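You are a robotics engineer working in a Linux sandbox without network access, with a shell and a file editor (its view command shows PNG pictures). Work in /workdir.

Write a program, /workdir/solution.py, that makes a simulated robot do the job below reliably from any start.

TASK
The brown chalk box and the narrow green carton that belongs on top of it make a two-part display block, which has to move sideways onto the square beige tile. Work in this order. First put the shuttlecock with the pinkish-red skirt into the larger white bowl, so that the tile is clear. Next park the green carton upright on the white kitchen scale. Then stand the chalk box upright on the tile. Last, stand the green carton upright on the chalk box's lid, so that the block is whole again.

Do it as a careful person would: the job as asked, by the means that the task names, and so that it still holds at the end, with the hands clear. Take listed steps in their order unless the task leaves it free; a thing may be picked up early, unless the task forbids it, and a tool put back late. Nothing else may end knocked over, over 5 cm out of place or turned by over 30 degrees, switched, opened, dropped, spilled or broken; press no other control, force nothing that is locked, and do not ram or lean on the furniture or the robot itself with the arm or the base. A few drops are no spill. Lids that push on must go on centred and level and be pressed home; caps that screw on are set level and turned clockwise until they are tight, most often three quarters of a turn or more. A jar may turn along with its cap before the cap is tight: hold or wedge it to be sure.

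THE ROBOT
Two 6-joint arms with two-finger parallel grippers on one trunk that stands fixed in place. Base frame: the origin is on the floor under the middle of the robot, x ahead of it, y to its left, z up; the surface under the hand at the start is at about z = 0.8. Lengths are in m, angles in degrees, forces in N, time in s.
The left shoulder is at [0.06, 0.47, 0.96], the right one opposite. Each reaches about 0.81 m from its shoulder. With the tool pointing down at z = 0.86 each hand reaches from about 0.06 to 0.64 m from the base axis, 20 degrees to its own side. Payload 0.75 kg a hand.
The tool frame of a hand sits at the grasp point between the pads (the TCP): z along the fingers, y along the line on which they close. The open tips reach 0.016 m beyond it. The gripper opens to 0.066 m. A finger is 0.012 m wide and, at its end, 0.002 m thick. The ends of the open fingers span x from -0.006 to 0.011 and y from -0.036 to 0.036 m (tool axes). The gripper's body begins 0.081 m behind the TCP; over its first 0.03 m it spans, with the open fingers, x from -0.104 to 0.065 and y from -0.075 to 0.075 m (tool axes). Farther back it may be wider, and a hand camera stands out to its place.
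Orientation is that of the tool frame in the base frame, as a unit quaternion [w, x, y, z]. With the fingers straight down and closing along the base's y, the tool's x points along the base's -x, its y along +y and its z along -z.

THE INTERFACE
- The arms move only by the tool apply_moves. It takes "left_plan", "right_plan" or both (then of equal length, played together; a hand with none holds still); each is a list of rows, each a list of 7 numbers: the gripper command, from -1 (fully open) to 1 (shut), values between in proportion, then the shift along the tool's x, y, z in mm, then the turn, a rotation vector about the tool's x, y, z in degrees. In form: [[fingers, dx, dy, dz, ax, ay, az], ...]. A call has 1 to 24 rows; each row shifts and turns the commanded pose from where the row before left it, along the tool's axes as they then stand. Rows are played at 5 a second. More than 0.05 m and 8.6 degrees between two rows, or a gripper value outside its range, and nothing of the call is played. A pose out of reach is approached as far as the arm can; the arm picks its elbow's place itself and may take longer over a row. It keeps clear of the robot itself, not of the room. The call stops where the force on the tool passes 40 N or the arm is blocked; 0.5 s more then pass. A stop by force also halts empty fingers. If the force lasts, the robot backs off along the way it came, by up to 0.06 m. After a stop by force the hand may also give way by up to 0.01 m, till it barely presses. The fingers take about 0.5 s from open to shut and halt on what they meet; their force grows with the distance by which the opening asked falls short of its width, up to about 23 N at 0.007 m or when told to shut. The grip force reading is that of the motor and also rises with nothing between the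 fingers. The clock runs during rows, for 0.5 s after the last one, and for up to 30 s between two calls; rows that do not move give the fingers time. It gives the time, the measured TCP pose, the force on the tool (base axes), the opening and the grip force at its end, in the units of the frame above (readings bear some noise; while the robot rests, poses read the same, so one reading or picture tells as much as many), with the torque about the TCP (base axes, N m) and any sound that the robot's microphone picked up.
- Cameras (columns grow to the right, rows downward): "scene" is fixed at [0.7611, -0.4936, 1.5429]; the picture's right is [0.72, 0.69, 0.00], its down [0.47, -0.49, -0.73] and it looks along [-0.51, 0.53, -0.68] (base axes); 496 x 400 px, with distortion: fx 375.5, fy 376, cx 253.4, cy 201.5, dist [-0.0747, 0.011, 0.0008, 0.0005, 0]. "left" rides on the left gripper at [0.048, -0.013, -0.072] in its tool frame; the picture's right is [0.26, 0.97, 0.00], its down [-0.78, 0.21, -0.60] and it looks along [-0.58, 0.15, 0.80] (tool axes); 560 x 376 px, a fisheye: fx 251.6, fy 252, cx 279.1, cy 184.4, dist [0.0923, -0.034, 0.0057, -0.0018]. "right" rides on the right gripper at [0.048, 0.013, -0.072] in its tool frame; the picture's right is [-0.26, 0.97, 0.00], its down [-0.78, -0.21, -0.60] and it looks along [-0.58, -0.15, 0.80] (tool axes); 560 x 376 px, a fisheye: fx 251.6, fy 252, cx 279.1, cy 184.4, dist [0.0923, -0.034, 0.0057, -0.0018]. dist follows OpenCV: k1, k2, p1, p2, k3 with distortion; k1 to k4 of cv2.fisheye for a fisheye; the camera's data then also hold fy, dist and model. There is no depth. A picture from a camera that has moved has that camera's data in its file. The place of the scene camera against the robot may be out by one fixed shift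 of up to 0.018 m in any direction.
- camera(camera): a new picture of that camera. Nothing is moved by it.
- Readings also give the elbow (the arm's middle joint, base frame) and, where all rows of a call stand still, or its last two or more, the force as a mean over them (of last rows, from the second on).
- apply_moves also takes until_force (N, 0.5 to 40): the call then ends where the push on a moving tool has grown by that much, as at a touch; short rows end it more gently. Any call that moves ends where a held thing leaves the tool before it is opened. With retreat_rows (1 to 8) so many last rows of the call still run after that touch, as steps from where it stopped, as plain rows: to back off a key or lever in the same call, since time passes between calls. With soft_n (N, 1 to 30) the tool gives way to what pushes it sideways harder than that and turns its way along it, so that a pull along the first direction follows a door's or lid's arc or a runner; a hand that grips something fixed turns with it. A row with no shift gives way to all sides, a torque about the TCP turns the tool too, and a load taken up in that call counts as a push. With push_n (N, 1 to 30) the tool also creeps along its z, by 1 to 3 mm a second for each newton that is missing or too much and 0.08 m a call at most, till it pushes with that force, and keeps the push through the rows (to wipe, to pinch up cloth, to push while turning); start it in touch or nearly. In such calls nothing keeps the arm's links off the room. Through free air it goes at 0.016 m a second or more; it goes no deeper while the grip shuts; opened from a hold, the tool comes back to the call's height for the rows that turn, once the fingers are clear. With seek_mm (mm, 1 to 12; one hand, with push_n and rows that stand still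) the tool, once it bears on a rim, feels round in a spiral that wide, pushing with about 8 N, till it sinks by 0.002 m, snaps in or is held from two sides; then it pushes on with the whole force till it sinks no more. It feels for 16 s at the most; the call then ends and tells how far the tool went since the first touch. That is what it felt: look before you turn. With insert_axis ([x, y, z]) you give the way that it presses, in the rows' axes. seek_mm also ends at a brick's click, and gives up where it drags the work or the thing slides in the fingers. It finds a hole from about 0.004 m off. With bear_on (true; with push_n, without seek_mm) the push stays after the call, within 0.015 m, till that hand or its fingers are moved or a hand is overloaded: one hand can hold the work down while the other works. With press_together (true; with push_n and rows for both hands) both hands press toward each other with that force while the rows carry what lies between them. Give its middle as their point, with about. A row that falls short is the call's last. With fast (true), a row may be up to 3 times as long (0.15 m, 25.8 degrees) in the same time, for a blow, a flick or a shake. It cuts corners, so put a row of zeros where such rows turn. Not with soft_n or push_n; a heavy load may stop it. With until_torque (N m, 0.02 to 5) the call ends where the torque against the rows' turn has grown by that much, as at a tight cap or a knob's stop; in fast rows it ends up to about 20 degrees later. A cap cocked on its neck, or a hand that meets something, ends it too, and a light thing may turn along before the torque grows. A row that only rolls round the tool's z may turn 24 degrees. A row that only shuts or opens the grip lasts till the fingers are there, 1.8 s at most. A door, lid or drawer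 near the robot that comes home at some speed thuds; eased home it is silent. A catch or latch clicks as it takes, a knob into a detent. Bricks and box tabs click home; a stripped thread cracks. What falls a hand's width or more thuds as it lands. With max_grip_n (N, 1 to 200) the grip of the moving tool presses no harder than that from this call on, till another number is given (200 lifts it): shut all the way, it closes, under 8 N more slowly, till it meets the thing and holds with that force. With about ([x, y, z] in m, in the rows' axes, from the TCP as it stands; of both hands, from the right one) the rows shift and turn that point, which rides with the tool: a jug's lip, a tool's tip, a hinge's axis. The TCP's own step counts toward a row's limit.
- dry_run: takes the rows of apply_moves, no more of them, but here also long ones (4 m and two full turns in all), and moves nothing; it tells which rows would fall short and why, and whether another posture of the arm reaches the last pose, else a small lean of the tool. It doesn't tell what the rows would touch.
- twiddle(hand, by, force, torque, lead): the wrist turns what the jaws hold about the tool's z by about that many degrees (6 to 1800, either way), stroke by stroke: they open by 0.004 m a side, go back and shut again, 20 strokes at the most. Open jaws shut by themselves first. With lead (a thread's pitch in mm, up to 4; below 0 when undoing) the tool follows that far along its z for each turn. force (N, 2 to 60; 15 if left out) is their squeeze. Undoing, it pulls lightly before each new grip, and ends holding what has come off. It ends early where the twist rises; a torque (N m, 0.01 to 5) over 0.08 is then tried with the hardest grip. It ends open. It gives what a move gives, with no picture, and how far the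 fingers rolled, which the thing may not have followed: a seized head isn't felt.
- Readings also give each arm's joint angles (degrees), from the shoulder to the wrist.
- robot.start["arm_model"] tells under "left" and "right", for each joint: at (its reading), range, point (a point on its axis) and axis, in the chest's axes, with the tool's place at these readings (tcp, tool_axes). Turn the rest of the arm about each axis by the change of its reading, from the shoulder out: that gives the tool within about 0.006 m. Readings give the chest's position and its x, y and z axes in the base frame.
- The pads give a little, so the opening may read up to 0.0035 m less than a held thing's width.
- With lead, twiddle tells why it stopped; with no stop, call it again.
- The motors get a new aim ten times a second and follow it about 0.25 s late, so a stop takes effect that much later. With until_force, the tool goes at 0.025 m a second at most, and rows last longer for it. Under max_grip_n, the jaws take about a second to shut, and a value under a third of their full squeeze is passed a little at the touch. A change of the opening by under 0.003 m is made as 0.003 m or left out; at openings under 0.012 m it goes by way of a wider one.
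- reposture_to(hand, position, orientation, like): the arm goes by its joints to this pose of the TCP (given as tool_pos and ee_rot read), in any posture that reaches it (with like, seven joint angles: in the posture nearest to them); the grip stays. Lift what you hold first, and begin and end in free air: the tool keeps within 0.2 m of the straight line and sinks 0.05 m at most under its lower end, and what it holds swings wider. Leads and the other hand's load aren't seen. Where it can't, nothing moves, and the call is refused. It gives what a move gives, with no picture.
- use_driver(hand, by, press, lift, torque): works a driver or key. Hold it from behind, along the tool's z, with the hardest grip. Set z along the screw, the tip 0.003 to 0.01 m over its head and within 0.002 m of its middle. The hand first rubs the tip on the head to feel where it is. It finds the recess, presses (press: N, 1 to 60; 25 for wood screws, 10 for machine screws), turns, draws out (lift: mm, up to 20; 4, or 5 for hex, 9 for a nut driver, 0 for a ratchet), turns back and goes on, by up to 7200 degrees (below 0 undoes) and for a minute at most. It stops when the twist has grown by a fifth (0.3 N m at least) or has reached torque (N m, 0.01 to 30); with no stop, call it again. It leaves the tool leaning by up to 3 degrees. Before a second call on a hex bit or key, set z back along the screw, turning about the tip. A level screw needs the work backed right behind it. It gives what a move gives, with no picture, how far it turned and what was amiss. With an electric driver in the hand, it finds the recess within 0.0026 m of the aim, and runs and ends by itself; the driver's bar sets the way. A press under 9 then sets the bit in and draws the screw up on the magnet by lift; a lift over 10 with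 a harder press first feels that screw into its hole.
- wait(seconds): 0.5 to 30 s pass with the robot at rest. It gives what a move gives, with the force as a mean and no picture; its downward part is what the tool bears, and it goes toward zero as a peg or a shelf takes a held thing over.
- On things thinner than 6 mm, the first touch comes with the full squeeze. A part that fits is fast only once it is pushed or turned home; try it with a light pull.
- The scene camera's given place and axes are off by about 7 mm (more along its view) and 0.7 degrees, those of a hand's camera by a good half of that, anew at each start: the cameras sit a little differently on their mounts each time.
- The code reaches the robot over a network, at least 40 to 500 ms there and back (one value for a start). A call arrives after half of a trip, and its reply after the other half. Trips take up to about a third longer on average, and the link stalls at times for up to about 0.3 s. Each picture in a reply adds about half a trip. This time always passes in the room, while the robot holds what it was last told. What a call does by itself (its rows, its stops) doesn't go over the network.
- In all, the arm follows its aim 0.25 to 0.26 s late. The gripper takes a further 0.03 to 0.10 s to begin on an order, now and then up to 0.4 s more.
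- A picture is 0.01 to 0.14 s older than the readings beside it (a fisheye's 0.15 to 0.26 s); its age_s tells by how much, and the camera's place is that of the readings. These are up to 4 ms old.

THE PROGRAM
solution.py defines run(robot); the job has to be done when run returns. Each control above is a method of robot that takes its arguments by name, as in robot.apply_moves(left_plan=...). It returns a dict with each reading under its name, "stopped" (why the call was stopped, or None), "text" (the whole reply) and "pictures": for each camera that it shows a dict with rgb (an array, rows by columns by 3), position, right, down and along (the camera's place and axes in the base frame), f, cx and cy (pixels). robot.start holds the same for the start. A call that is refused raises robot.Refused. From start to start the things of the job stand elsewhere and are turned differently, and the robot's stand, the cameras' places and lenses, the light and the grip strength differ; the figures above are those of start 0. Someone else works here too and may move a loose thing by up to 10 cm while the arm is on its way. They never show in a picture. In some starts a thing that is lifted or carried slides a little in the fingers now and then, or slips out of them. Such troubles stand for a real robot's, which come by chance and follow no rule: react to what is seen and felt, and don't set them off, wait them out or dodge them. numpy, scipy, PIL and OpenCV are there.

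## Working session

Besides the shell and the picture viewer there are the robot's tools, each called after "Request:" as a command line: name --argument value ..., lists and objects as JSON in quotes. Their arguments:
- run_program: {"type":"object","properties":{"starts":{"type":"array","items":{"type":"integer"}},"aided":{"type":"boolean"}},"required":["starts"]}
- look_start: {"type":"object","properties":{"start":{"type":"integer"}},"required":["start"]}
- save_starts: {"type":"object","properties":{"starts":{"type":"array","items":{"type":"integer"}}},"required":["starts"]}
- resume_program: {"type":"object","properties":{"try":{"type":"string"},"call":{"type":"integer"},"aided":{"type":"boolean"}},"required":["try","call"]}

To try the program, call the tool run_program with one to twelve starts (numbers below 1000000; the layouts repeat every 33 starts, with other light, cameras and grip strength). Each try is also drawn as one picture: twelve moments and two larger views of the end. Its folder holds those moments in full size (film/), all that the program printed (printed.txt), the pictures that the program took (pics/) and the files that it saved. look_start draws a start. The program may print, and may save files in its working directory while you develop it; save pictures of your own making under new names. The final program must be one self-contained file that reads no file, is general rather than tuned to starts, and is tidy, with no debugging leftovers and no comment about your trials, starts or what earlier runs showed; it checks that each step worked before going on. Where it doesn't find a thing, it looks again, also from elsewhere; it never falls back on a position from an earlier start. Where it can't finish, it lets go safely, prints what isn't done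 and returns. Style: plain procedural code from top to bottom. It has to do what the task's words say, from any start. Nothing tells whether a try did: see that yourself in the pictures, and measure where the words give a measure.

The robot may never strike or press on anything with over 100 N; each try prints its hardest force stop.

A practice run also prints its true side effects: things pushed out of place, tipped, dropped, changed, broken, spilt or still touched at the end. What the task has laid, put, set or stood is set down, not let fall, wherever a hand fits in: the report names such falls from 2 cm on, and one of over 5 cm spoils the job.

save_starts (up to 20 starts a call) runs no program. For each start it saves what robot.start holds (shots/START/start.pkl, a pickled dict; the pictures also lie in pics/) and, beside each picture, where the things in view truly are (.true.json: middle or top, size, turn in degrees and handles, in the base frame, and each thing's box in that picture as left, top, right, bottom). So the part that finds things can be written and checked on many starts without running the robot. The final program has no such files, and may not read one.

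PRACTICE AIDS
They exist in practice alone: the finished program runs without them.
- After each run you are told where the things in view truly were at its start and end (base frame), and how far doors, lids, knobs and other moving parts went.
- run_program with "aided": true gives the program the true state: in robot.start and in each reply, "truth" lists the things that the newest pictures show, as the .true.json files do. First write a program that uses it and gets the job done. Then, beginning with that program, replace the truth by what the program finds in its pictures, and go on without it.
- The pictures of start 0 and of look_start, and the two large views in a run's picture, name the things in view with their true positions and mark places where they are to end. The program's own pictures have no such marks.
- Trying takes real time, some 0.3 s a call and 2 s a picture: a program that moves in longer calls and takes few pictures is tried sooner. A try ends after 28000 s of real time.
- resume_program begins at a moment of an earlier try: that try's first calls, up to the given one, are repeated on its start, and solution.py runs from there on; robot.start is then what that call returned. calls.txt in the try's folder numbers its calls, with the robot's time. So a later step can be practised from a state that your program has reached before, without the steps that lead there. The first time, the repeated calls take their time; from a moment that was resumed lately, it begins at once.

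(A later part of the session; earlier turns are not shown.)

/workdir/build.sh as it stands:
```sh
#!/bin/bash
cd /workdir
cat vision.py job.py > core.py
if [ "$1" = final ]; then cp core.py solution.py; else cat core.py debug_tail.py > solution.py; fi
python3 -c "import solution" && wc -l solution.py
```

Request:
run_program --starts '[53,54,55,56,58,63]' --aided true

```text
start 53: the program ran to its end; ended at 260 s after 163 calls; force stops 0; side effects: none; picture: runs/025_start53/film.png
truly, at the start (base frame, m): pink shuttlecock middle [0.311, -0.112, 0.831], turned -84.0 degrees; mixing bowl middle [0.321, -0.285, 0.834], turned -12.0 degrees; gel carton middle [0.386, 0.147, 0.986], turned 177.0 degrees; kitchen scale pan top [0.368, 0.3, 0.818], turned -90.0 degrees; chalk box middle [0.386, 0.147, 0.858], turned 177.0 degrees; swatch tile middle [0.35, -0.08, 0.806], turned -90.0 degrees; chalk box lid middle [0.386, 0.147, 0.918], turned to -0.0 degrees (shut 0.0, open 170.0); gel carton lid middle [0.386, 0.147, 1.055], turned to -0.0 degrees (shut 0.0, open 170.0); kitchen scale tare button middle [0.264, 0.245, 0.819], slid to -0.0 (shut 0.0, open 0.002); kitchen scale middle [0.35, 0.3, 0.809], turned -90.0 degrees
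truly, at the end (base frame, m): pink shuttlecock middle [0.326, -0.282, 0.838], turned -109.0 degrees; mixing bowl middle [0.321, -0.285, 0.834], turned -12.0 degrees; gel carton middle [0.343, -0.073, 0.998], turned 114.0 degrees; kitchen scale pan top [0.368, 0.3, 0.818], turned -90.0 degrees; chalk box middle [0.341, -0.067, 0.87], turned 117.0 degrees; swatch tile middle [0.35, -0.081, 0.806], turned -90.0 degrees; chalk box lid middle [0.341, -0.066, 0.93], turned to -0.0 degrees (shut 0.0, open 170.0); gel carton lid middle [0.343, -0.073, 1.067], turned to -0.0 degrees (shut 0.0, open 170.0); kitchen scale tare button middle [0.264, 0.245, 0.819], slid to -0.0 (shut 0.0, open 0.002); kitchen scale middle [0.35, 0.3, 0.809], turned -90.0 degrees; lid middle [0.305, -0.62, 0.848], turned -90.0 degrees; blue shuttlecock middle [0.654, -0.418, 0.821], turned 25.0 degrees; aloe gel jar middle [0.305, -0.62, 0.825], turned -90.0 degrees
truly, parts that move: chalk box lid turns from 0 (shut) to 170 (open) degrees: -0 at the start, -0 to -0 on the way, -0 at the end; gel carton lid turns from 0 (shut) to 170 (open) degrees: -0 at the start, -0 to -0 on the way, -0 at the end; kitchen scale tare button slides from 0 (shut) to 2 (open) mm: -0 at the start, -0 to -0 on the way, -0 at the end; after sun lotion pump bottle pump slides from 0 (shut) to 13 (open) mm: -0 at the start, -0 to -0 on the way, -0 at the end; gel carton tuck flap turns from 0 (shut) to 80 (open) degrees: 0.1 at the start, 0.1 to 0.1 on the way, 0.1 at the end
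#97 INJECT off-centre
#163 Done.

start 54: the program ran to its end; ended at 289 s after 156 calls; force stops 0; side effects: none; picture: runs/025_start54/film.png
truly, at the start (base frame, m): pink shuttlecock middle [0.311, -0.012, 0.831], turned -84.0 degrees; mixing bowl middle [0.451, -0.234, 0.834], turned 102.0 degrees; gel carton middle [0.365, 0.264, 0.986], turned -2.0 degrees; kitchen scale pan top [0.368, 0.4, 0.818], turned -90.0 degrees; chalk box middle [0.365, 0.264, 0.858], turned -2.0 degrees; swatch tile middle [0.35, 0.02, 0.806], turned -90.0 degrees; chalk box lid middle [0.365, 0.263, 0.918], turned to -0.0 degrees (shut 0.0, open 170.0); gel carton lid middle [0.365, 0.263, 1.055], turned to -0.0 degrees (shut 0.0, open 170.0); kitchen scale middle [0.35, 0.4, 0.809], turned -90.0 degrees; lid middle [0.305, -0.52, 0.848], turned -90.0 degrees; kitchen scale tare button middle [0.264, 0.345, 0.819], slid to -0.0 (shut 0.0, open 0.002); aloe gel jar middle [0.305, -0.52, 0.825], turned -90.0 degrees; water mist bottle trigger middle [0.48, -0.719, 0.98], turned to -0.0 degrees (shut 0.0, open 20.0); makeup brush middle [0.32, -0.68, 0.816], turned -70.0 degrees; water mist bottle middle [0.48, -0.75, 0.912], turned -90.0 degrees
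truly, at the end (base frame, m): pink shuttlecock middle [0.453, -0.235, 0.838], turned -104.0 degrees; mixing bowl middle [0.451, -0.234, 0.834], turned 102.0 degrees; gel carton middle [0.348, 0.015, 0.998], turned -57.0 degrees; kitchen scale pan top [0.368, 0.4, 0.818], turned -90.0 degrees; chalk box middle [0.349, 0.017, 0.87], turned -57.0 degrees; swatch tile middle [0.35, 0.02, 0.806], turned -90.0 degrees; chalk box lid middle [0.348, 0.017, 0.93], turned to -0.0 degrees (shut 0.0, open 170.0); gel carton lid middle [0.348, 0.015, 1.067], turned to -0.0 degrees (shut 0.0, open 170.0); kitchen scale tare button middle [0.264, 0.345, 0.819], slid to -0.0 (shut 0.0, open 0.002); lid middle [0.305, -0.52, 0.848], turned -90.0 degrees; blue shuttlecock middle [0.655, -0.318, 0.821], turned 25.0 degrees; aloe gel jar middle [0.305, -0.52, 0.825], turned -90.0 degrees; kitchen scale middle [0.35, 0.4, 0.809], turned -90.0 degrees
truly, parts that move: chalk box lid turns from 0 (shut) to 170 (open) degrees: -0 at the start, -0 to 0.3 on the way, -0 at the end; gel carton lid turns from 0 (shut) to 170 (open) degrees: -0 at the start, -0 to -0 on the way, -0 at the end; kitchen scale tare button slides from 0 (shut) to 2 (open) mm: -0 at the start, -0 to -0 on the way, -0 at the end; water mist bottle trigger turns from 0 (shut) to 20 (open) degrees: -0 at the start, -0 to -0 on the way, -0 at the end; after sun lotion pump bottle pump slides from 0 (shut) to 13 (open) mm: -0 at the start, -0 to -0 on the way, -0 at the end
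#74 INJECT tile missed
#74 watch: injected
#156 Done.

start 55: the program ran to its end; ended at 303 s after 184 calls; force stops 0; side effects: none; picture: runs/025_start55/film.png
truly, at the start (base frame, m): pink shuttlecock middle [0.361, -0.012, 0.831], turned -84.0 degrees; mixing bowl middle [0.478, -0.196, 0.834], turned 69.0 degrees; gel carton middle [0.356, 0.244, 0.986], turned 179.0 degrees; kitchen scale pan top [0.418, 0.4, 0.818], turned -90.0 degrees; chalk box middle [0.356, 0.244, 0.858], turned 179.0 degrees; swatch tile middle [0.4, 0.02, 0.806], turned -90.0 degrees; chalk box lid middle [0.356, 0.245, 0.918], turned to -0.0 degrees (shut 0.0, open 170.0); gel carton lid middle [0.356, 0.245, 1.055], turned to -0.0 degrees (shut 0.0, open 170.0); kitchen scale tare button middle [0.314, 0.345, 0.819], slid to -0.0 (shut 0.0, open 0.002); lid middle [0.355, -0.52, 0.848], turned -90.0 degrees; kitchen scale middle [0.4, 0.4, 0.809], turned -90.0 degrees; aloe gel jar middle [0.355, -0.52, 0.825], turned -90.0 degrees; makeup brush middle [0.37, -0.68, 0.816], turned -70.0 degrees
truly, at the end (base frame, m): pink shuttlecock middle [0.478, -0.19, 0.838], turned -135.0 degrees; mixing bowl middle [0.478, -0.196, 0.834], turned 69.0 degrees; gel carton middle [0.399, 0.018, 0.998], turned 121.0 degrees; kitchen scale pan top [0.418, 0.4, 0.818], turned -90.0 degrees; chalk box middle [0.4, 0.019, 0.87], turned 123.0 degrees; swatch tile middle [0.4, 0.02, 0.806], turned -90.0 degrees; chalk box lid middle [0.4, 0.019, 0.93], turned to -0.0 degrees (shut 0.0, open 170.0); gel carton lid middle [0.399, 0.018, 1.067], turned to -0.0 degrees (shut 0.0, open 170.0); kitchen scale tare button middle [0.314, 0.345, 0.819], slid to -0.0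 (shut 0.0, open 0.002); blue shuttlecock middle [0.705, -0.318, 0.821], turned 25.0 degrees; kitchen scale middle [0.4, 0.4, 0.809], turned -90.0 degrees
truly, parts that move: chalk box lid turns from 0 (shut) to 170 (open) degrees: -0 at the start, -0 to -0 on the way, -0 at the end; gel carton lid turns from 0 (shut) to 170 (open) degrees: -0 at the start, -0 to -0 on the way, -0 at the end; kitchen scale tare button slides from 0 (shut) to 2 (open) mm: -0 at the start, -0 to -0 on the way, -0 at the end; after sun lotion pump bottle pump slides from 0 (shut) to 13 (open) mm: -0 at the start, -0 to -0 on the way, -0 at the end
#96 INJECT drop at lift-off
#99 stand box on tile: the box has slipped out
#184 Done.

start 56: the program ran to its end; ended at 241 s after 161 calls; force stops 0; side effects: none; picture: runs/025_start56/film.png
truly, at the start (base frame, m): pink shuttlecock middle [0.261, -0.062, 0.831], turned -84.0 degrees; mixing bowl middle [0.302, -0.239, 0.834], turned -75.0 degrees; gel carton middle [0.371, 0.092, 0.986], turned -171.0 degrees; kitchen scale pan top [0.318, 0.35, 0.818], turned -90.0 degrees; chalk box middle [0.371, 0.092, 0.858], turned -171.0 degrees; swatch tile middle [0.3, -0.03, 0.806], turned -90.0 degrees; chalk box lid middle [0.371, 0.092, 0.918], turned to -0.0 degrees (shut 0.0, open 170.0); gel carton lid middle [0.371, 0.093, 1.055], turned to -0.0 degrees (shut 0.0, open 170.0); kitchen scale tare button middle [0.214, 0.295, 0.819], slid to -0.0 (shut 0.0, open 0.002); kitchen scale middle [0.3, 0.35, 0.809], turned -90.0 degrees
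truly, at the end (base frame, m): pink shuttlecock middle [0.307, -0.237, 0.838], turned -115.0 degrees; mixing bowl middle [0.302, -0.239, 0.834], turned -75.0 degrees; gel carton middle [0.308, -0.036, 0.998], turned -156.0 degrees; kitchen scale pan top [0.318, 0.35, 0.818], turned -90.0 degrees; chalk box middle [0.303, -0.038, 0.87], turned 115.0 degrees; swatch tile middle [0.3, -0.03, 0.806], turned -90.0 degrees; chalk box lid middle [0.303, -0.038, 0.93], turned to -0.0 degrees (shut 0.0, open 170.0); gel carton lid middle [0.308, -0.036, 1.067], turned to -0.0 degrees (shut 0.0, open 170.0); kitchen scale tare button middle [0.214, 0.295, 0.819], slid to -0.0 (shut 0.0, open 0.002); lid middle [0.255, -0.57, 0.848], turned -90.0 degrees; kitchen scale middle [0.3, 0.35, 0.809], turned -90.0 degrees; aloe gel jar middle [0.255, -0.57, 0.825], turned -90.0 degrees; blue shuttlecock middle [0.605, -0.368, 0.821], turned 25.0 degrees
truly, parts that move: chalk box lid turns from 0 (shut) to 170 (open) degrees: -0 at the start, -0 to -0 on the way, -0 at the end; gel carton lid turns from 0 (shut) to 170 (open) degrees: -0 at the start, -0 to -0 on the way, -0 at the end; kitchen scale tare button slides from 0 (shut) to 2 (open) mm: -0 at the start, -0 to -0 on the way, -0 at the end; after sun lotion pump bottle pump slides from 0 (shut) to 13 (open) mm: -0 at the start, -0 to -0 on the way, -0 at the end
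#80 INJECT tile missed
#80 watch: injected
#161 Done.

start 58: the program ran to its end; ended at 253 s after 184 calls; force stops 0; side effects: none; picture: runs/025_start58/film.png
truly, at the start (base frame, m): pink shuttlecock middle [0.311, -0.062, 0.831], turned -84.0 degrees; mixing bowl middle [0.382, -0.253, 0.834], turned 40.0 degrees; gel carton middle [0.393, 0.199, 0.986], turned -14.0 degrees; kitchen scale pan top [0.368, 0.35, 0.818], turned -90.0 degrees; chalk box middle [0.393, 0.199, 0.858], turned -14.0 degrees; swatch tile middle [0.35, -0.03, 0.806], turned -90.0 degrees; chalk box lid middle [0.393, 0.199, 0.918], turned to -0.0 degrees (shut 0.0, open 170.0); gel carton lid middle [0.393, 0.199, 1.055], turned to -0.0 degrees (shut 0.0, open 170.0); kitchen scale tare button middle [0.264, 0.295, 0.819], slid to -0.0 (shut 0.0, open 0.002); lid middle [0.305, -0.57, 0.848], turned -90.0 degrees; kitchen scale middle [0.35, 0.35, 0.809], turned -90.0 degrees; aloe gel jar middle [0.305, -0.57, 0.825], turned -90.0 degrees; water mist bottle trigger middle [0.48, -0.769, 0.98], turned to -0.0 degrees (shut 0.0, open 20.0)
truly, at the end (base frame, m): pink shuttlecock middle [0.384, -0.252, 0.838], turned -116.0 degrees; mixing bowl middle [0.382, -0.253, 0.834], turned 40.0 degrees; gel carton middle [0.355, -0.028, 0.998], turned -65.0 degrees; kitchen scale pan top [0.368, 0.35, 0.818], turned -90.0 degrees; chalk box middle [0.352, -0.031, 0.87], turned -61.0 degrees; swatch tile middle [0.35, -0.03, 0.806], turned -90.0 degrees; chalk box lid middle [0.351, -0.032, 0.93], turned to -0.0 degrees (shut 0.0, open 170.0); gel carton lid middle [0.354, -0.029, 1.067], turned to -0.0 degrees (shut 0.0, open 170.0); kitchen scale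 tare button middle [0.264, 0.295, 0.819], slid to -0.0 (shut 0.0, open 0.002); kitchen scale middle [0.35, 0.35, 0.809], turned -90.0 degrees; lid middle [0.305, -0.57, 0.848], turned -90.0 degrees; blue shuttlecock middle [0.655, -0.368, 0.821], turned 25.0 degrees; aloe gel jar middle [0.305, -0.57, 0.825], turned -90.0 degrees
truly, parts that move: chalk box lid turns from 0 (shut) to 170 (open) degrees: -0 at the start, -0 to -0 on the way, -0 at the end; gel carton lid turns from 0 (shut) to 170 (open) degrees: -0 at the start, -0 to -0 on the way, -0 at the end; kitchen scale tare button slides from 0 (shut) to 2 (open) mm: -0 at the start, -0 to -0 on the way, -0 at the end; water mist bottle trigger turns from 0 (shut) to 20 (open) degrees: -0 at the start, -0 to -0 on the way, -0 at the end
#97 INJECT drop at lift-off
#100 stand box on tile: the box has slipped out
#184 Done.

start 63: the program ran to its end; ended at 279 s after 182 calls; force stops 0; side effects: none; picture: runs/025_start63/film.png
truly, at the start (base frame, m): pink shuttlecock middle [0.311, -0.062, 0.831], turned -84.0 degrees; mixing bowl middle [0.406, -0.196, 0.834], turned 91.0 degrees; gel carton middle [0.375, 0.162, 0.986], turned -123.0 degrees; kitchen scale pan top [0.368, 0.35, 0.818], turned -90.0 degrees; chalk box middle [0.375, 0.162, 0.858], turned -123.0 degrees; swatch tile middle [0.35, -0.03, 0.806], turned -90.0 degrees; chalk box lid middle [0.375, 0.162, 0.918], turned to -0.0 degrees (shut 0.0, open 170.0); gel carton lid middle [0.375, 0.162, 1.055], turned to -0.0 degrees (shut 0.0, open 170.0); kitchen scale tare button middle [0.264, 0.295, 0.819], slid to -0.0 (shut 0.0, open 0.002); lid middle [0.305, -0.57, 0.848], turned -90.0 degrees;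 kitchen scale middle [0.35, 0.35, 0.809], turned -90.0 degrees; aloe gel jar middle [0.305, -0.57, 0.825], turned -90.0 degrees; water mist bottle trigger middle [0.48, -0.769, 0.98], turned to -0.0 degrees (shut 0.0, open 20.0)
truly, at the end (base frame, m): pink shuttlecock middle [0.41, -0.193, 0.838], turned -92.0 degrees; mixing bowl middle [0.406, -0.196, 0.834], turned 91.0 degrees; gel carton middle [0.359, -0.032, 0.998], turned -152.0 degrees; kitchen scale pan top [0.368, 0.35, 0.818], turned -90.0 degrees; chalk box middle [0.355, -0.035, 0.87], turned -61.0 degrees; swatch tile middle [0.35, -0.03, 0.806], turned -90.0 degrees; chalk box lid middle [0.355, -0.036, 0.93], turned to -0.0 degrees (shut 0.0, open 170.0); gel carton lid middle [0.358, -0.032, 1.067], turned to -0.0 degrees (shut 0.0, open 170.0); kitchen scale tare button middle [0.264, 0.295, 0.819], slid to -0.0 (shut 0.0, open 0.002); lid middle [0.305, -0.57, 0.848], turned -90.0 degrees; kitchen scale middle [0.35, 0.35, 0.809], turned -90.0 degrees; aloe gel jar middle [0.305, -0.57, 0.825], turned -90.0 degrees; blue shuttlecock middle [0.655, -0.368, 0.821], turned 25.0 degrees
truly, parts that move: chalk box lid turns from 0 (shut) to 170 (open) degrees: -0 at the start, -0 to -0 on the way, -0 at the end; gel carton lid turns from 0 (shut) to 170 (open) degrees: -0 at the start, -0 to -0 on the way, -0 at the end; kitchen scale tare button slides from 0 (shut) to 2 (open) mm: -0 at the start, -0 to -0 on the way, -0 at the end; water mist bottle trigger turns from 0 (shut) to 20 (open) degrees: -0 at the start, -0 to -0 on the way, -0 at the end; gel carton tuck flap turns from 0 (shut) to 80 (open) degrees: 0.1 at the start, 0.1 to 1.1 on the way, 1.1 at the end
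#93 INJECT drop at lift-off
#96 stand box on tile: the box has slipped out
#182 Done.
```

```bash
cd /workdir && ./build.sh final
```

```text
912 solution.py
```

```bash
cd /workdir && grep -c -i -E "truth|pickle|inject|debug" solution.py; awk 'length>120' solution.py | wc -l; md5sum solution.py; cp solution.py final_026.py; ls runs | grep -E "start2[2-3][0-9]" | wc -l
```

```text
0
0
abda6a367af14da2fae6e273da2b4909  solution.py
0
```

Request:
run_program --starts '[220,221,222,223,224,225,226,227,228,229,230,231]'

```text
start 220: the program ran to its end; ended at 241 s after 151 calls; force stops 0; side effects: none; picture: runs/026_start220/film.png
truly, at the start (base frame, m): pink shuttlecock middle [0.361, -0.012, 0.831], turned -84.0 degrees; mixing bowl middle [0.478, -0.196, 0.834], turned 69.0 degrees; gel carton middle [0.356, 0.244, 0.986], turned 179.0 degrees; kitchen scale pan top [0.418, 0.4, 0.818], turned -90.0 degrees; chalk box middle [0.356, 0.244, 0.858], turned 179.0 degrees; swatch tile middle [0.4, 0.02, 0.806], turned -90.0 degrees; chalk box lid middle [0.356, 0.245, 0.918], turned to -0.0 degrees (shut 0.0, open 170.0); gel carton lid middle [0.356, 0.245, 1.055], turned to -0.0 degrees (shut 0.0, open 170.0); kitchen scale tare button middle [0.314, 0.345, 0.819], slid to -0.0 (shut 0.0, open 0.002); lid middle [0.355, -0.52, 0.848], turned -90.0 degrees; kitchen scale middle [0.4, 0.4, 0.809], turned -90.0 degrees; aloe gel jar middle [0.355, -0.52, 0.825], turned -90.0 degrees; makeup brush middle [0.37, -0.68, 0.816], turned -70.0 degrees
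truly, at the end (base frame, m): pink shuttlecock middle [0.481, -0.194, 0.838], turned -110.0 degrees; mixing bowl middle [0.478, -0.196, 0.834], turned 69.0 degrees; gel carton middle [0.399, 0.018, 0.998], turned 120.0 degrees; kitchen scale pan top [0.418, 0.4, 0.818], turned -90.0 degrees; chalk box middle [0.398, 0.018, 0.87], turned 123.0 degrees; swatch tile middle [0.4, 0.02, 0.806], turned -90.0 degrees; chalk box lid middle [0.399, 0.019, 0.93], turned to -0.0 degrees (shut 0.0, open 170.0); gel carton lid middle [0.399, 0.018, 1.067], turned to -0.0 degrees (shut 0.0, open 170.0); kitchen scale tare button middle [0.314, 0.345, 0.819], slid to -0.0 (shut 0.0, open 0.002); blue shuttlecock middle [0.705, -0.318, 0.821], turned 25.0 degrees; kitchen scale middle [0.4, 0.4, 0.809], turned -90.0 degrees; lid middle [0.355, -0.52, 0.848], turned -90.0 degrees; aloe gel jar middle [0.355, -0.52, 0.825], turned -90.0 degrees
truly, parts that move: chalk box lid turns from 0 (shut) to 170 (open) degrees: -0 at the start, -0 to -0 on the way, -0 at the end; gel carton lid turns from 0 (shut) to 170 (open) degrees: -0 at the start, -0 to -0 on the way, -0 at the end; kitchen scale tare button slides from 0 (shut) to 2 (open) mm: -0 at the start, -0 to -0 on the way, -0 at the end; after sun lotion pump bottle pump slides from 0 (shut) to 13 (open) mm: -0 at the start, -0 to -0 on the way, -0 at the end
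Done.

start 221: the program ran to its end; ended at 341 s after 209 calls; force stops 0; side effects: none; picture: runs/026_start221/film.png
truly, at the start (base frame, m): pink shuttlecock middle [0.261, -0.062, 0.831], turned -84.0 degrees; mixing bowl middle [0.302, -0.239, 0.834], turned -75.0 degrees; gel carton middle [0.371, 0.092, 0.986], turned -171.0 degrees; kitchen scale pan top [0.318, 0.35, 0.818], turned -90.0 degrees; chalk box middle [0.371, 0.092, 0.858], turned -171.0 degrees; swatch tile middle [0.3, -0.03, 0.806], turned -90.0 degrees; chalk box lid middle [0.371, 0.092, 0.918], turned to -0.0 degrees (shut 0.0, open 170.0); gel carton lid middle [0.371, 0.092, 1.055], turned to -0.0 degrees (shut 0.0, open 170.0); kitchen scale tare button middle [0.214, 0.295, 0.819], slid to -0.0 (shut 0.0, open 0.002); kitchen scale middle [0.3, 0.35, 0.809], turned -90.0 degrees
truly, at the end (base frame, m): pink shuttlecock middle [0.305, -0.239, 0.838], turned -117.0 degrees; mixing bowl middle [0.302, -0.239, 0.834], turned -75.0 degrees; gel carton middle [0.301, -0.041, 1.002], turned -154.0 degrees; kitchen scale pan top [0.318, 0.35, 0.818], turned -90.0 degrees; chalk box middle [0.302, -0.035, 0.87], turned 117.0 degrees; swatch tile middle [0.3, -0.03, 0.806], turned -90.0 degrees; chalk box lid middle [0.302, -0.035, 0.933], turned to 6.0 degrees (shut 0.0, open 170.0); gel carton lid middle [0.294, -0.044, 1.07], turned to -0.0 degrees (shut 0.0, open 170.0); chalk box tuck flap middle [0.329, -0.022, 0.93], turned to 23.1 degrees (shut 0.0, open 80.0); kitchen scale tare button middle [0.214, 0.295, 0.819], slid to -0.0 (shut 0.0, open 0.002); kitchen scale middle [0.3, 0.35, 0.809], turned -90.0 degrees; blue shuttlecock middle [0.604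, -0.368, 0.821], turned 25.0 degrees
truly, parts that move: chalk box lid turns from 0 (shut) to 170 (open) degrees: -0 at the start, -0 to 17.9 on the way, 6 at the end; gel carton lid turns from 0 (shut) to 170 (open) degrees: -0 at the start, -0 to -0 on the way, -0 at the end; kitchen scale tare button slides from 0 (shut) to 2 (open) mm: -0 at the start, -0 to -0 on the way, -0 at the end; after sun lotion pump bottle pump slides from 0 (shut) to 13 (open) mm: -0 at the start, -0 to -0 on the way, -0 at the end; gel carton tuck flap turns from 0 (shut) to 80 (open) degrees: 0.1 at the start, 0.1 to 0.1 on the way, 0.1 at the end; chalk box tuck flap turns from 0 (shut) to 80 (open) degrees: 20.8 at the start, 20.8 to 40.8 on the way, 23.1 at the end
stand box on tile: stopped in row 3 (left hand): the held thing left the tool; the commanded pose is now the measured one
Done.

start 222: the program ran to its end; ended at 214 s after 155 calls; force stops 0; side effects: none; picture: runs/026_start222/film.png
truly, at the start (base frame, m): pink shuttlecock middle [0.261, -0.062, 0.831], turned -84.0 degrees; mixing bowl middle [0.421, -0.233, 0.834], turned 169.0 degrees; gel carton middle [0.42, 0.181, 0.986], turned 52.0 degrees; kitchen scale pan top [0.318, 0.35, 0.818], turned -90.0 degrees; chalk box middle [0.42, 0.181, 0.858], turned 52.0 degrees; swatch tile middle [0.3, -0.03, 0.806], turned -90.0 degrees; chalk box lid middle [0.42, 0.181, 0.918], turned to -0.0 degrees (shut 0.0, open 170.0); gel carton lid middle [0.42, 0.181, 1.055], turned to -0.0 degrees (shut 0.0, open 170.0); kitchen scale tare button middle [0.214, 0.295, 0.819], slid to -0.0 (shut 0.0, open 0.002); kitchen scale middle [0.3, 0.35, 0.809], turned -90.0 degrees
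truly, at the end (base frame, m): pink shuttlecock middle [0.424, -0.231, 0.838], turned -113.0 degrees; mixing bowl middle [0.421, -0.233, 0.834], turned 169.0 degrees; gel carton middle [0.306, -0.03, 0.998], turned 25.0 degrees; kitchen scale pan top [0.318, 0.35, 0.818], turned -90.0 degrees; chalk box middle [0.303, -0.029, 0.87], turned -67.0 degrees; swatch tile middle [0.3, -0.03, 0.806], turned -90.0 degrees; chalk box lid middle [0.302, -0.029, 0.93], turned to -0.0 degrees (shut 0.0, open 170.0); gel carton lid middle [0.307, -0.03, 1.067], turned to -0.0 degrees (shut 0.0, open 170.0); kitchen scale tare button middle [0.214, 0.295, 0.819], slid to -0.0 (shut 0.0, open 0.002); lid middle [0.255, -0.57, 0.848], turned -90.0 degrees; kitchen scale middle [0.3, 0.35, 0.809], turned -90.0 degrees; blue shuttlecock middle [0.604, -0.368, 0.821], turned 25.0 degrees
truly, parts that move: chalk box lid turns from 0 (shut) to 170 (open) degrees: -0 at the start, -0 to -0 on the way, -0 at the end; gel carton lid turns from 0 (shut) to 170 (open) degrees: -0 at the start, -0 to -0 on the way, -0 at the end; kitchen scale tare button slides from 0 (shut) to 2 (open) mm: -0 at the start, -0 to -0 on the way, -0 at the end; after sun lotion pump bottle pump slides from 0 (shut) to 13 (open) mm: -0 at the start, -0 to -0 on the way, -0 at the end; gel carton tuck flap turns from 0 (shut) to 80 (open) degrees: 0.1 at the start, 0.1 to 1.1 on the way, 1.1 at the end
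Done.

start 223: the program ran to its end; ended at 243 s after 159 calls; force stops 0; side effects: none; picture: runs/026_start223/film.png
truly, at the start (base frame, m): pink shuttlecock middle [0.311, -0.062, 0.831], turned -84.0 degrees; mixing bowl middle [0.382, -0.253, 0.834], turned 40.0 degrees; gel carton middle [0.393, 0.199, 0.986], turned -14.0 degrees; kitchen scale pan top [0.368, 0.35, 0.818], turned -90.0 degrees; chalk box middle [0.393, 0.199, 0.858], turned -14.0 degrees; swatch tile middle [0.35, -0.03, 0.806], turned -90.0 degrees; chalk box lid middle [0.393, 0.199, 0.918], turned to -0.0 degrees (shut 0.0, open 170.0); gel carton lid middle [0.393, 0.199, 1.055], turned to -0.0 degrees (shut 0.0, open 170.0); kitchen scale tare button middle [0.264, 0.295, 0.819], slid to -0.0 (shut 0.0, open 0.002); kitchen scale middle [0.35, 0.35, 0.809], turned -90.0 degrees
truly, at the end (base frame, m): pink shuttlecock middle [0.384, -0.252, 0.838], turned -111.0 degrees; mixing bowl middle [0.382, -0.253, 0.834], turned 40.0 degrees; gel carton middle [0.35, -0.043, 0.998], turned -64.0 degrees; kitchen scale pan top [0.368, 0.35, 0.818], turned -90.0 degrees; chalk box middle [0.342, -0.045, 0.87], turned -61.0 degrees; swatch tile middle [0.35, -0.03, 0.806], turned -90.0 degrees; chalk box lid middle [0.342, -0.045, 0.93], turned to -0.0 degrees (shut 0.0, open 170.0); gel carton lid middle [0.349, -0.043, 1.067], turned to -0.0 degrees (shut 0.0, open 170.0); kitchen scale tare button middle [0.264, 0.295, 0.819], slid to -0.0 (shut 0.0, open 0.002); lid middle [0.305, -0.57, 0.848], turned -90.0 degrees; kitchen scale middle [0.35, 0.35, 0.809], turned -90.0 degrees; aloe gel jar middle [0.305, -0.57, 0.825], turned -90.0 degrees; blue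 shuttlecock middle [0.655, -0.368, 0.821], turned 25.0 degrees
truly, parts that move: chalk box lid turns from 0 (shut) to 170 (open) degrees: -0 at the start, -0 to -0 on the way, -0 at the end; gel carton lid turns from 0 (shut) to 170 (open) degrees: -0 at the start, -0 to -0 on the way, -0 at the end; kitchen scale tare button slides from 0 (shut) to 2 (open) mm: -0 at the start, -0 to -0 on the way, -0 at the end; after sun lotion pump bottle pump slides from 0 (shut) to 13 (open) mm: -0 at the start, -0 to -0 on the way, -0 at the end
Done.

start 224: the program ran to its end; ended at 232 s after 170 calls; force stops 0; side effects: none; picture: runs/026_start224/film.png
truly, at the start (base frame, m): pink shuttlecock middle [0.311, -0.062, 0.831], turned -84.0 degrees; mixing bowl middle [0.367, -0.288, 0.834], turned -172.0 degrees; gel carton middle [0.465, 0.092, 0.986], turned 83.0 degrees; kitchen scale pan top [0.368, 0.35, 0.818], turned -90.0 degrees; chalk box middle [0.465, 0.092, 0.858], turned 83.0 degrees; swatch tile middle [0.35, -0.03, 0.806], turned -90.0 degrees; chalk box lid middle [0.465, 0.092, 0.918], turned to -0.0 degrees (shut 0.0, open 170.0); gel carton lid middle [0.466, 0.092, 1.055], turned to -0.0 degrees (shut 0.0, open 170.0); kitchen scale tare button middle [0.264, 0.295, 0.819], slid to -0.0 (shut 0.0, open 0.002); kitchen scale middle [0.35, 0.35, 0.809], turned -90.0 degrees
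truly, at the end (base frame, m): pink shuttlecock middle [0.371, -0.284, 0.838], turned -119.0 degrees; mixing bowl middle [0.367, -0.288, 0.834], turned -173.0 degrees; gel carton middle [0.356, -0.045, 0.998], turned 30.0 degrees; kitchen scale pan top [0.368, 0.35, 0.818], turned -90.0 degrees; chalk box middle [0.354, -0.04, 0.87], turned 121.0 degrees; swatch tile middle [0.35, -0.03, 0.806], turned -90.0 degrees; chalk box lid middle [0.354, -0.04, 0.93], turned to -0.0 degrees (shut 0.0, open 170.0); gel carton lid middle [0.356, -0.045, 1.067], turned to -0.0 degrees (shut 0.0, open 170.0); kitchen scale tare button middle [0.264, 0.295, 0.819], slid to -0.0 (shut 0.0, open 0.002); lid middle [0.305, -0.57, 0.848], turned -90.0 degrees; kitchen scale middle [0.35, 0.35, 0.809], turned -90.0 degrees; blue shuttlecock middle [0.655, -0.368, 0.821], turned 25.0 degrees; aloe gel jar middle [0.305, -0.57, 0.825], turned -90.0 degrees
truly, parts that move: chalk box lid turns from 0 (shut) to 170 (open) degrees: -0 at the start, -0 to -0 on the way, -0 at the end; gel carton lid turns from 0 (shut) to 170 (open) degrees: -0 at the start, -0 to -0 on the way, -0 at the end; kitchen scale tare button slides from 0 (shut) to 2 (open) mm: -0 at the start, -0 to -0 on the way, -0 at the end
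Done.

start 225: the program ran to its end; ended at 226 s after 158 calls; force stops 0; side effects: none; picture: runs/026_start225/film.png
truly, at the start (base frame, m): pink shuttlecock middle [0.311, -0.112, 0.831], turned -84.0 degrees; mixing bowl middle [0.445, -0.27, 0.834], turned 82.0 degrees; gel carton middle [0.373, 0.08, 0.986], turned 133.0 degrees; kitchen scale pan top [0.368, 0.3, 0.818], turned -90.0 degrees; chalk box middle [0.373, 0.08, 0.858], turned 133.0 degrees; swatch tile middle [0.35, -0.08, 0.806], turned -90.0 degrees; chalk box lid middle [0.373, 0.08, 0.918], turned to -0.0 degrees (shut 0.0, open 170.0); gel carton lid middle [0.373, 0.08, 1.055], turned to -0.0 degrees (shut 0.0, open 170.0); kitchen scale tare button middle [0.264, 0.245, 0.819], slid to -0.0 (shut 0.0, open 0.002); kitchen scale middle [0.35, 0.3, 0.809], turned -90.0 degrees
truly, at the end (base frame, m): pink shuttlecock middle [0.45, -0.267, 0.838], turned -101.0 degrees; mixing bowl middle [0.445, -0.27, 0.834], turned 82.0 degrees; gel carton middle [0.356, -0.087, 0.998], turned 122.0 degrees; kitchen scale pan top [0.368, 0.3, 0.818], turned -90.0 degrees; chalk box middle [0.352, -0.084, 0.87], turned 120.0 degrees; swatch tile middle [0.35, -0.08, 0.806], turned -90.0 degrees; chalk box lid middle [0.352, -0.084, 0.93], turned to -0.0 degrees (shut 0.0, open 170.0); gel carton lid middle [0.356, -0.087, 1.067], turned to -0.0 degrees (shut 0.0, open 170.0); kitchen scale tare button middle [0.264, 0.245, 0.819], slid to -0.0 (shut 0.0, open 0.002); kitchen scale middle [0.35, 0.3, 0.809], turned -90.0 degrees; lid middle [0.305, -0.62, 0.848], turned -90.0 degrees; aloe gel jar middle [0.305, -0.62, 0.825], turned -90.0 degrees; blue shuttlecock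 middle [0.654, -0.418, 0.821], turned 25.0 degrees
truly, parts that move: chalk box lid turns from 0 (shut) to 170 (open) degrees: -0 at the start, -0 to -0 on the way, -0 at the end; gel carton lid turns from 0 (shut) to 170 (open) degrees: -0 at the start, -0 to 0.1 on the way, -0 at the end; kitchen scale tare button slides from 0 (shut) to 2 (open) mm: -0 at the start, -0 to -0 on the way, -0 at the end; after sun lotion pump bottle pump slides from 0 (shut) to 13 (open) mm: -0 at the start, -0 to -0 on the way, -0 at the end
Done.

start 226: the program ran to its end; ended at 223 s after 163 calls; force stops 0; side effects: none; picture: runs/026_start226/film.png
truly, at the start (base frame, m): pink shuttlecock middle [0.361, -0.062, 0.831], turned -84.0 degrees; mixing bowl middle [0.483, -0.233, 0.834], turned -84.0 degrees; gel carton middle [0.44, 0.105, 0.986], turned 171.0 degrees; kitchen scale pan top [0.418, 0.35, 0.818], turned -90.0 degrees; chalk box middle [0.44, 0.105, 0.858], turned 171.0 degrees; swatch tile middle [0.4, -0.03, 0.806], turned -90.0 degrees; chalk box lid middle [0.44, 0.105, 0.918], turned to -0.0 degrees (shut 0.0, open 170.0); gel carton lid middle [0.44, 0.106, 1.055], turned to -0.0 degrees (shut 0.0, open 170.0); kitchen scale tare button middle [0.314, 0.295, 0.819], slid to -0.0 (shut 0.0, open 0.002); kitchen scale middle [0.4, 0.35, 0.809], turned -90.0 degrees
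truly, at the end (base frame, m): pink shuttlecock middle [0.489, -0.232, 0.838], turned -109.0 degrees; mixing bowl middle [0.483, -0.233, 0.834], turned -84.0 degrees; gel carton middle [0.407, -0.039, 0.998], turned 129.0 degrees; kitchen scale pan top [0.418, 0.35, 0.818], turned -90.0 degrees; chalk box middle [0.406, -0.036, 0.87], turned 130.0 degrees; swatch tile middle [0.4, -0.03, 0.806], turned -90.0 degrees; chalk box lid middle [0.406, -0.035, 0.93], turned to -0.0 degrees (shut 0.0, open 170.0); gel carton lid middle [0.408, -0.039, 1.067], turned to -0.0 degrees (shut 0.0, open 170.0); kitchen scale tare button middle [0.314, 0.295, 0.819], slid to -0.0 (shut 0.0, open 0.002); blue shuttlecock middle [0.705, -0.368, 0.821], turned 25.0 degrees; lid middle [0.355, -0.57, 0.848], turned -90.0 degrees; kitchen scale middle [0.4, 0.35, 0.809], turned -90.0 degrees
truly, parts that move: chalk box lid turns from 0 (shut) to 170 (open) degrees: -0 at the start, -0 to -0 on the way, -0 at the end; gel carton lid turns from 0 (shut) to 170 (open) degrees: -0 at the start, -0 to -0 on the way, -0 at the end; kitchen scale tare button slides from 0 (shut) to 2 (open) mm: -0 at the start, -0 to -0 on the way, -0 at the end; after sun lotion pump bottle pump slides from 0 (shut) to 13 (open) mm: -0 at the start, -0 to -0 on the way, -0 at the end
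Done.

start 227: the program ran to its end; ended at 215 s after 154 calls; force stops 0; side effects: none; picture: runs/026_start227/film.png
truly, at the start (base frame, m): pink shuttlecock middle [0.311, -0.012, 0.831], turned -84.0 degrees; mixing bowl middle [0.478, -0.198, 0.834], turned 179.0 degrees; gel carton middle [0.482, 0.201, 0.986], turned 116.0 degrees; kitchen scale pan top [0.368, 0.4, 0.818], turned -90.0 degrees; chalk box middle [0.482, 0.201, 0.858], turned 116.0 degrees; swatch tile middle [0.35, 0.02, 0.806], turned -90.0 degrees; chalk box lid middle [0.482, 0.201, 0.918], turned to -0.0 degrees (shut 0.0, open 170.0); gel carton lid middle [0.482, 0.201, 1.055], turned to -0.0 degrees (shut 0.0, open 170.0); kitchen scale tare button middle [0.264, 0.345, 0.819], slid to -0.0 (shut 0.0, open 0.002); kitchen scale middle [0.35, 0.4, 0.809], turned -90.0 degrees
truly, at the end (base frame, m): pink shuttlecock middle [0.483, -0.194, 0.838], turned -112.0 degrees; mixing bowl middle [0.478, -0.198, 0.834], turned 179.0 degrees; gel carton middle [0.348, 0.012, 0.998], turned 120.0 degrees; kitchen scale pan top [0.368, 0.4, 0.818], turned -90.0 degrees; chalk box middle [0.351, 0.013, 0.87], turned 122.0 degrees; swatch tile middle [0.35, 0.02, 0.806], turned -90.0 degrees; chalk box lid middle [0.351, 0.013, 0.93], turned to -0.0 degrees (shut 0.0, open 170.0); gel carton lid middle [0.349, 0.012, 1.067], turned to -0.0 degrees (shut 0.0, open 170.0); kitchen scale tare button middle [0.264, 0.345, 0.819], slid to -0.0 (shut 0.0, open 0.002); lid middle [0.305, -0.52, 0.848], turned -90.0 degrees; blue shuttlecock middle [0.655, -0.318, 0.821], turned 25.0 degrees; aloe gel jar middle [0.305, -0.52, 0.825], turned -90.0 degrees; kitchen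 scale middle [0.35, 0.4, 0.809], turned -90.0 degrees
truly, parts that move: chalk box lid turns from 0 (shut) to 170 (open) degrees: -0 at the start, -0 to -0 on the way, -0 at the end; gel carton lid turns from 0 (shut) to 170 (open) degrees: -0 at the start, -0 to -0 on the way, -0 at the end; kitchen scale tare button slides from 0 (shut) to 2 (open) mm: -0 at the start, -0 to -0 on the way, -0 at the end; after sun lotion pump bottle pump slides from 0 (shut) to 13 (open) mm: -0 at the start, -0 to -0 on the way, -0 at the end
Done.

start 228: the program ran to its end; ended at 210 s after 156 calls; force stops 0; side effects: none; picture: runs/026_start228/film.png
truly, at the start (base frame, m): pink shuttlecock middle [0.311, -0.062, 0.831], turned -84.0 degrees; mixing bowl middle [0.406, -0.196, 0.834], turned 91.0 degrees; gel carton middle [0.375, 0.162, 0.986], turned -124.0 degrees; kitchen scale pan top [0.368, 0.35, 0.818], turned -90.0 degrees; chalk box middle [0.375, 0.162, 0.858], turned -124.0 degrees; swatch tile middle [0.35, -0.03, 0.806], turned -90.0 degrees; chalk box lid middle [0.375, 0.162, 0.918], turned to -0.0 degrees (shut 0.0, open 170.0); gel carton lid middle [0.375, 0.162, 1.055], turned to -0.0 degrees (shut 0.0, open 170.0); kitchen scale tare button middle [0.264, 0.295, 0.819], slid to -0.0 (shut 0.0, open 0.002); kitchen scale middle [0.35, 0.35, 0.809], turned -90.0 degrees
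truly, at the end (base frame, m): pink shuttlecock middle [0.412, -0.194, 0.838], turned -95.0 degrees; mixing bowl middle [0.406, -0.196, 0.834], turned 91.0 degrees; gel carton middle [0.362, -0.033, 0.998], turned -151.0 degrees; kitchen scale pan top [0.368, 0.35, 0.818], turned -90.0 degrees; chalk box middle [0.357, -0.036, 0.87], turned -61.0 degrees; swatch tile middle [0.35, -0.03, 0.806], turned -90.0 degrees; chalk box lid middle [0.356, -0.036, 0.93], turned to -0.0 degrees (shut 0.0, open 170.0); gel carton lid middle [0.362, -0.033, 1.067], turned to -0.0 degrees (shut 0.0, open 170.0); kitchen scale tare button middle [0.264, 0.295, 0.819], slid to -0.0 (shut 0.0, open 0.002); kitchen scale middle [0.35, 0.35, 0.809], turned -90.0 degrees; lid middle [0.305, -0.57, 0.848], turned -90.0 degrees; aloe gel jar middle [0.305, -0.57, 0.825], turned -90.0 degrees; blue shuttlecock middle [0.654, -0.368, 0.821], turned 25.0 degrees
truly, parts that move: chalk box lid turns from 0 (shut) to 170 (open) degrees: -0 at the start, -0 to 0.1 on the way, -0 at the end; gel carton lid turns from 0 (shut) to 170 (open) degrees: -0 at the start, -0 to -0 on the way, -0 at the end; kitchen scale tare button slides from 0 (shut) to 2 (open) mm: -0 at the start, -0 to -0 on the way, -0 at the end
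Done.

start 229: the program ran to its end; ended at 209 s after 156 calls; force stops 0; side effects: none; picture: runs/026_start229/film.png
truly, at the start (base frame, m): pink shuttlecock middle [0.311, -0.062, 0.831], turned -84.0 degrees; mixing bowl middle [0.329, -0.202, 0.834], turned -8.0 degrees; gel carton middle [0.331, 0.153, 0.986], turned 27.0 degrees; kitchen scale pan top [0.368, 0.35, 0.818], turned -90.0 degrees; chalk box middle [0.331, 0.153, 0.858], turned 27.0 degrees; swatch tile middle [0.35, -0.03, 0.806], turned -90.0 degrees; chalk box lid middle [0.331, 0.152, 0.918], turned to -0.0 degrees (shut 0.0, open 170.0); gel carton lid middle [0.331, 0.152, 1.055], turned to -0.0 degrees (shut 0.0, open 170.0); kitchen scale tare button middle [0.264, 0.295, 0.819], slid to -0.0 (shut 0.0, open 0.002); kitchen scale middle [0.35, 0.35, 0.809], turned -90.0 degrees
truly, at the end (base frame, m): pink shuttlecock middle [0.334, -0.202, 0.838], turned -102.0 degrees; mixing bowl middle [0.329, -0.202, 0.834], turned -8.0 degrees; gel carton middle [0.35, -0.039, 0.998], turned 26.0 degrees; kitchen scale pan top [0.368, 0.35, 0.818], turned -90.0 degrees; chalk box middle [0.351, -0.036, 0.87], turned -61.0 degrees; swatch tile middle [0.35, -0.03, 0.806], turned -90.0 degrees; chalk box lid middle [0.351, -0.036, 0.93], turned to -0.0 degrees (shut 0.0, open 170.0); gel carton lid middle [0.35, -0.04, 1.067], turned to -0.0 degrees (shut 0.0, open 170.0); kitchen scale tare button middle [0.264, 0.295, 0.819], slid to -0.0 (shut 0.0, open 0.002); kitchen scale middle [0.35, 0.35, 0.809], turned -90.0 degrees; blue shuttlecock middle [0.654, -0.368, 0.821], turned 25.0 degrees
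truly, parts that move: chalk box lid turns from 0 (shut) to 170 (open) degrees: -0 at the start, -0 to -0 on the way, -0 at the end; gel carton lid turns from 0 (shut) to 170 (open) degrees: -0 at the start, -0 to -0 on the way, -0 at the end; kitchen scale tare button slides from 0 (shut) to 2 (open) mm: -0 at the start, -0 to -0 on the way, -0 at the end; after sun lotion pump bottle pump slides from 0 (shut) to 13 (open) mm: -0 at the start, -0 to -0 on the way, -0 at the end
Done.

start 230: the program ran to its end; ended at 212 s after 152 calls; force stops 0; side effects: none; picture: runs/026_start230/film.png
truly, at the start (base frame, m): pink shuttlecock middle [0.261, -0.062, 0.831], turned -84.0 degrees; mixing bowl middle [0.347, -0.226, 0.834], turned 115.0 degrees; gel carton middle [0.358, 0.124, 0.986], turned -152.0 degrees; kitchen scale pan top [0.318, 0.35, 0.818], turned -90.0 degrees; chalk box middle [0.358, 0.124, 0.858], turned -152.0 degrees; swatch tile middle [0.3, -0.03, 0.806], turned -90.0 degrees; chalk box lid middle [0.358, 0.124, 0.918], turned to -0.0 degrees (shut 0.0, open 170.0); gel carton lid middle [0.358, 0.124, 1.055], turned to -0.0 degrees (shut 0.0, open 170.0); kitchen scale tare button middle [0.214, 0.295, 0.819], slid to -0.0 (shut 0.0, open 0.002); kitchen scale middle [0.3, 0.35, 0.809], turned -90.0 degrees
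truly, at the end (base frame, m): pink shuttlecock middle [0.352, -0.227, 0.838], turned -110.0 degrees; mixing bowl middle [0.347, -0.226, 0.834], turned 115.0 degrees; gel carton middle [0.3, -0.036, 0.998], turned -160.0 degrees; kitchen scale pan top [0.318, 0.35, 0.818], turned -90.0 degrees; chalk box middle [0.298, -0.036, 0.87], turned 112.0 degrees; swatch tile middle [0.3, -0.03, 0.806], turned -90.0 degrees; chalk box lid middle [0.298, -0.035, 0.93], turned to -0.0 degrees (shut 0.0, open 170.0); gel carton lid middle [0.3, -0.035, 1.067], turned to -0.0 degrees (shut 0.0, open 170.0); kitchen scale tare button middle [0.214, 0.295, 0.819], slid to -0.0 (shut 0.0, open 0.002); lid middle [0.255, -0.57, 0.848], turned -90.0 degrees; kitchen scale middle [0.3, 0.35, 0.809], turned -90.0 degrees; aloe gel jar middle [0.255, -0.57, 0.825], turned -90.0 degrees; blue shuttlecock middle [0.604, -0.368, 0.821], turned 25.0 degrees
truly, parts that move: chalk box lid turns from 0 (shut) to 170 (open) degrees: -0 at the start, -0 to -0 on the way, -0 at the end; gel carton lid turns from 0 (shut) to 170 (open) degrees: -0 at the start, -0 to -0 on the way, -0 at the end; kitchen scale tare button slides from 0 (shut) to 2 (open) mm: -0 at the start, -0 to -0 on the way, -0 at the end; after sun lotion pump bottle pump slides from 0 (shut) to 13 (open) mm: -0 at the start, -0 to -0 on the way, -0 at the end; gel carton tuck flap turns from 0 (shut) to 80 (open) degrees: 0.1 at the start, 0.1 to 1.1 on the way, 1.1 at the end
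Done.

start 231: the program ran to its end; ended at 247 s after 163 calls; force stops 0; side effects: none; picture: runs/026_start231/film.png
truly, at the start (base frame, m): pink shuttlecock middle [0.311, -0.112, 0.831], turned -84.0 degrees; mixing bowl middle [0.335, -0.283, 0.834], turned 71.0 degrees; gel carton middle [0.33, 0.121, 0.986], turned -145.0 degrees; kitchen scale pan top [0.368, 0.3, 0.818], turned -90.0 degrees; chalk box middle [0.33, 0.121, 0.858], turned -145.0 degrees; swatch tile middle [0.35, -0.08, 0.806], turned -90.0 degrees; chalk box lid middle [0.33, 0.121, 0.918], turned to -0.0 degrees (shut 0.0, open 170.0); gel carton lid middle [0.33, 0.121, 1.055], turned to -0.0 degrees (shut 0.0, open 170.0); kitchen scale tare button middle [0.264, 0.245, 0.819], slid to -0.0 (shut 0.0, open 0.002); kitchen scale middle [0.35, 0.3, 0.809], turned -90.0 degrees
truly, at the end (base frame, m): pink shuttlecock middle [0.337, -0.281, 0.838], turned -113.0 degrees; mixing bowl middle [0.335, -0.283, 0.834], turned 71.0 degrees; gel carton middle [0.355, -0.085, 0.998], turned -156.0 degrees; kitchen scale pan top [0.368, 0.3, 0.818], turned -90.0 degrees; chalk box middle [0.35, -0.084, 0.87], turned 116.0 degrees; swatch tile middle [0.35, -0.08, 0.806], turned -90.0 degrees; chalk box lid middle [0.351, -0.084, 0.93], turned to -0.0 degrees (shut 0.0, open 170.0); gel carton lid middle [0.355, -0.085, 1.067], turned to -0.0 degrees (shut 0.0, open 170.0); kitchen scale tare button middle [0.264, 0.245, 0.819], slid to -0.0 (shut 0.0, open 0.002); kitchen scale middle [0.35, 0.3, 0.809], turned -90.0 degrees; lid middle [0.305, -0.62, 0.848], turned -90.0 degrees; aloe gel jar middle [0.305, -0.62, 0.825], turned -90.0 degrees; blue shuttlecock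 middle [0.654, -0.418, 0.821], turned 25.0 degrees
truly, parts that move: chalk box lid turns from 0 (shut) to 170 (open) degrees: -0 at the start, -0 to -0 on the way, -0 at the end; gel carton lid turns from 0 (shut) to 170 (open) degrees: -0 at the start, -0 to -0 on the way, -0 at the end; kitchen scale tare button slides from 0 (shut) to 2 (open) mm: -0 at the start, -0 to -0 on the way, -0 at the end; after sun lotion pump bottle pump slides from 0 (shut) to 13 (open) mm: -0 at the start, -0 to -0 on the way, -0 at the end
Done.
```

```bash
cd /workdir && ls runs | tail -20 && ls runs/026_start221 runs/026_start221/film && md5sum solution.py final_026.py && cat runs/026_start221/printed.txt
```

```text
024_start92
024_start94
025_start53
025_start54
025_start55
025_start56
025_start58
025_start63
026_start220
026_start221
026_start222
026_start223
026_start224
026_start225
026_start226
026_start227
026_start228
026_start229
026_start230
026_start231
runs/026_start221:
calls.txt
film
film.png
pics
printed.txt
solution.py

runs/026_start221/film:
00_0s.png
01_18s.png
02_41s.png
03_58s.png
04_81s.png
05_99s.png
06_125s.png
07_151s.png
08_195s.png
09_231s.png
10_289s.png
11_341s.png
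abda6a367af14da2fae6e273da2b4909  solution.py
abda6a367af14da2fae6e273da2b4909  final_026.py
stand box on tile: stopped in row 3 (left hand): the held thing left the tool; the commanded pose is now the measured one
Done.
```

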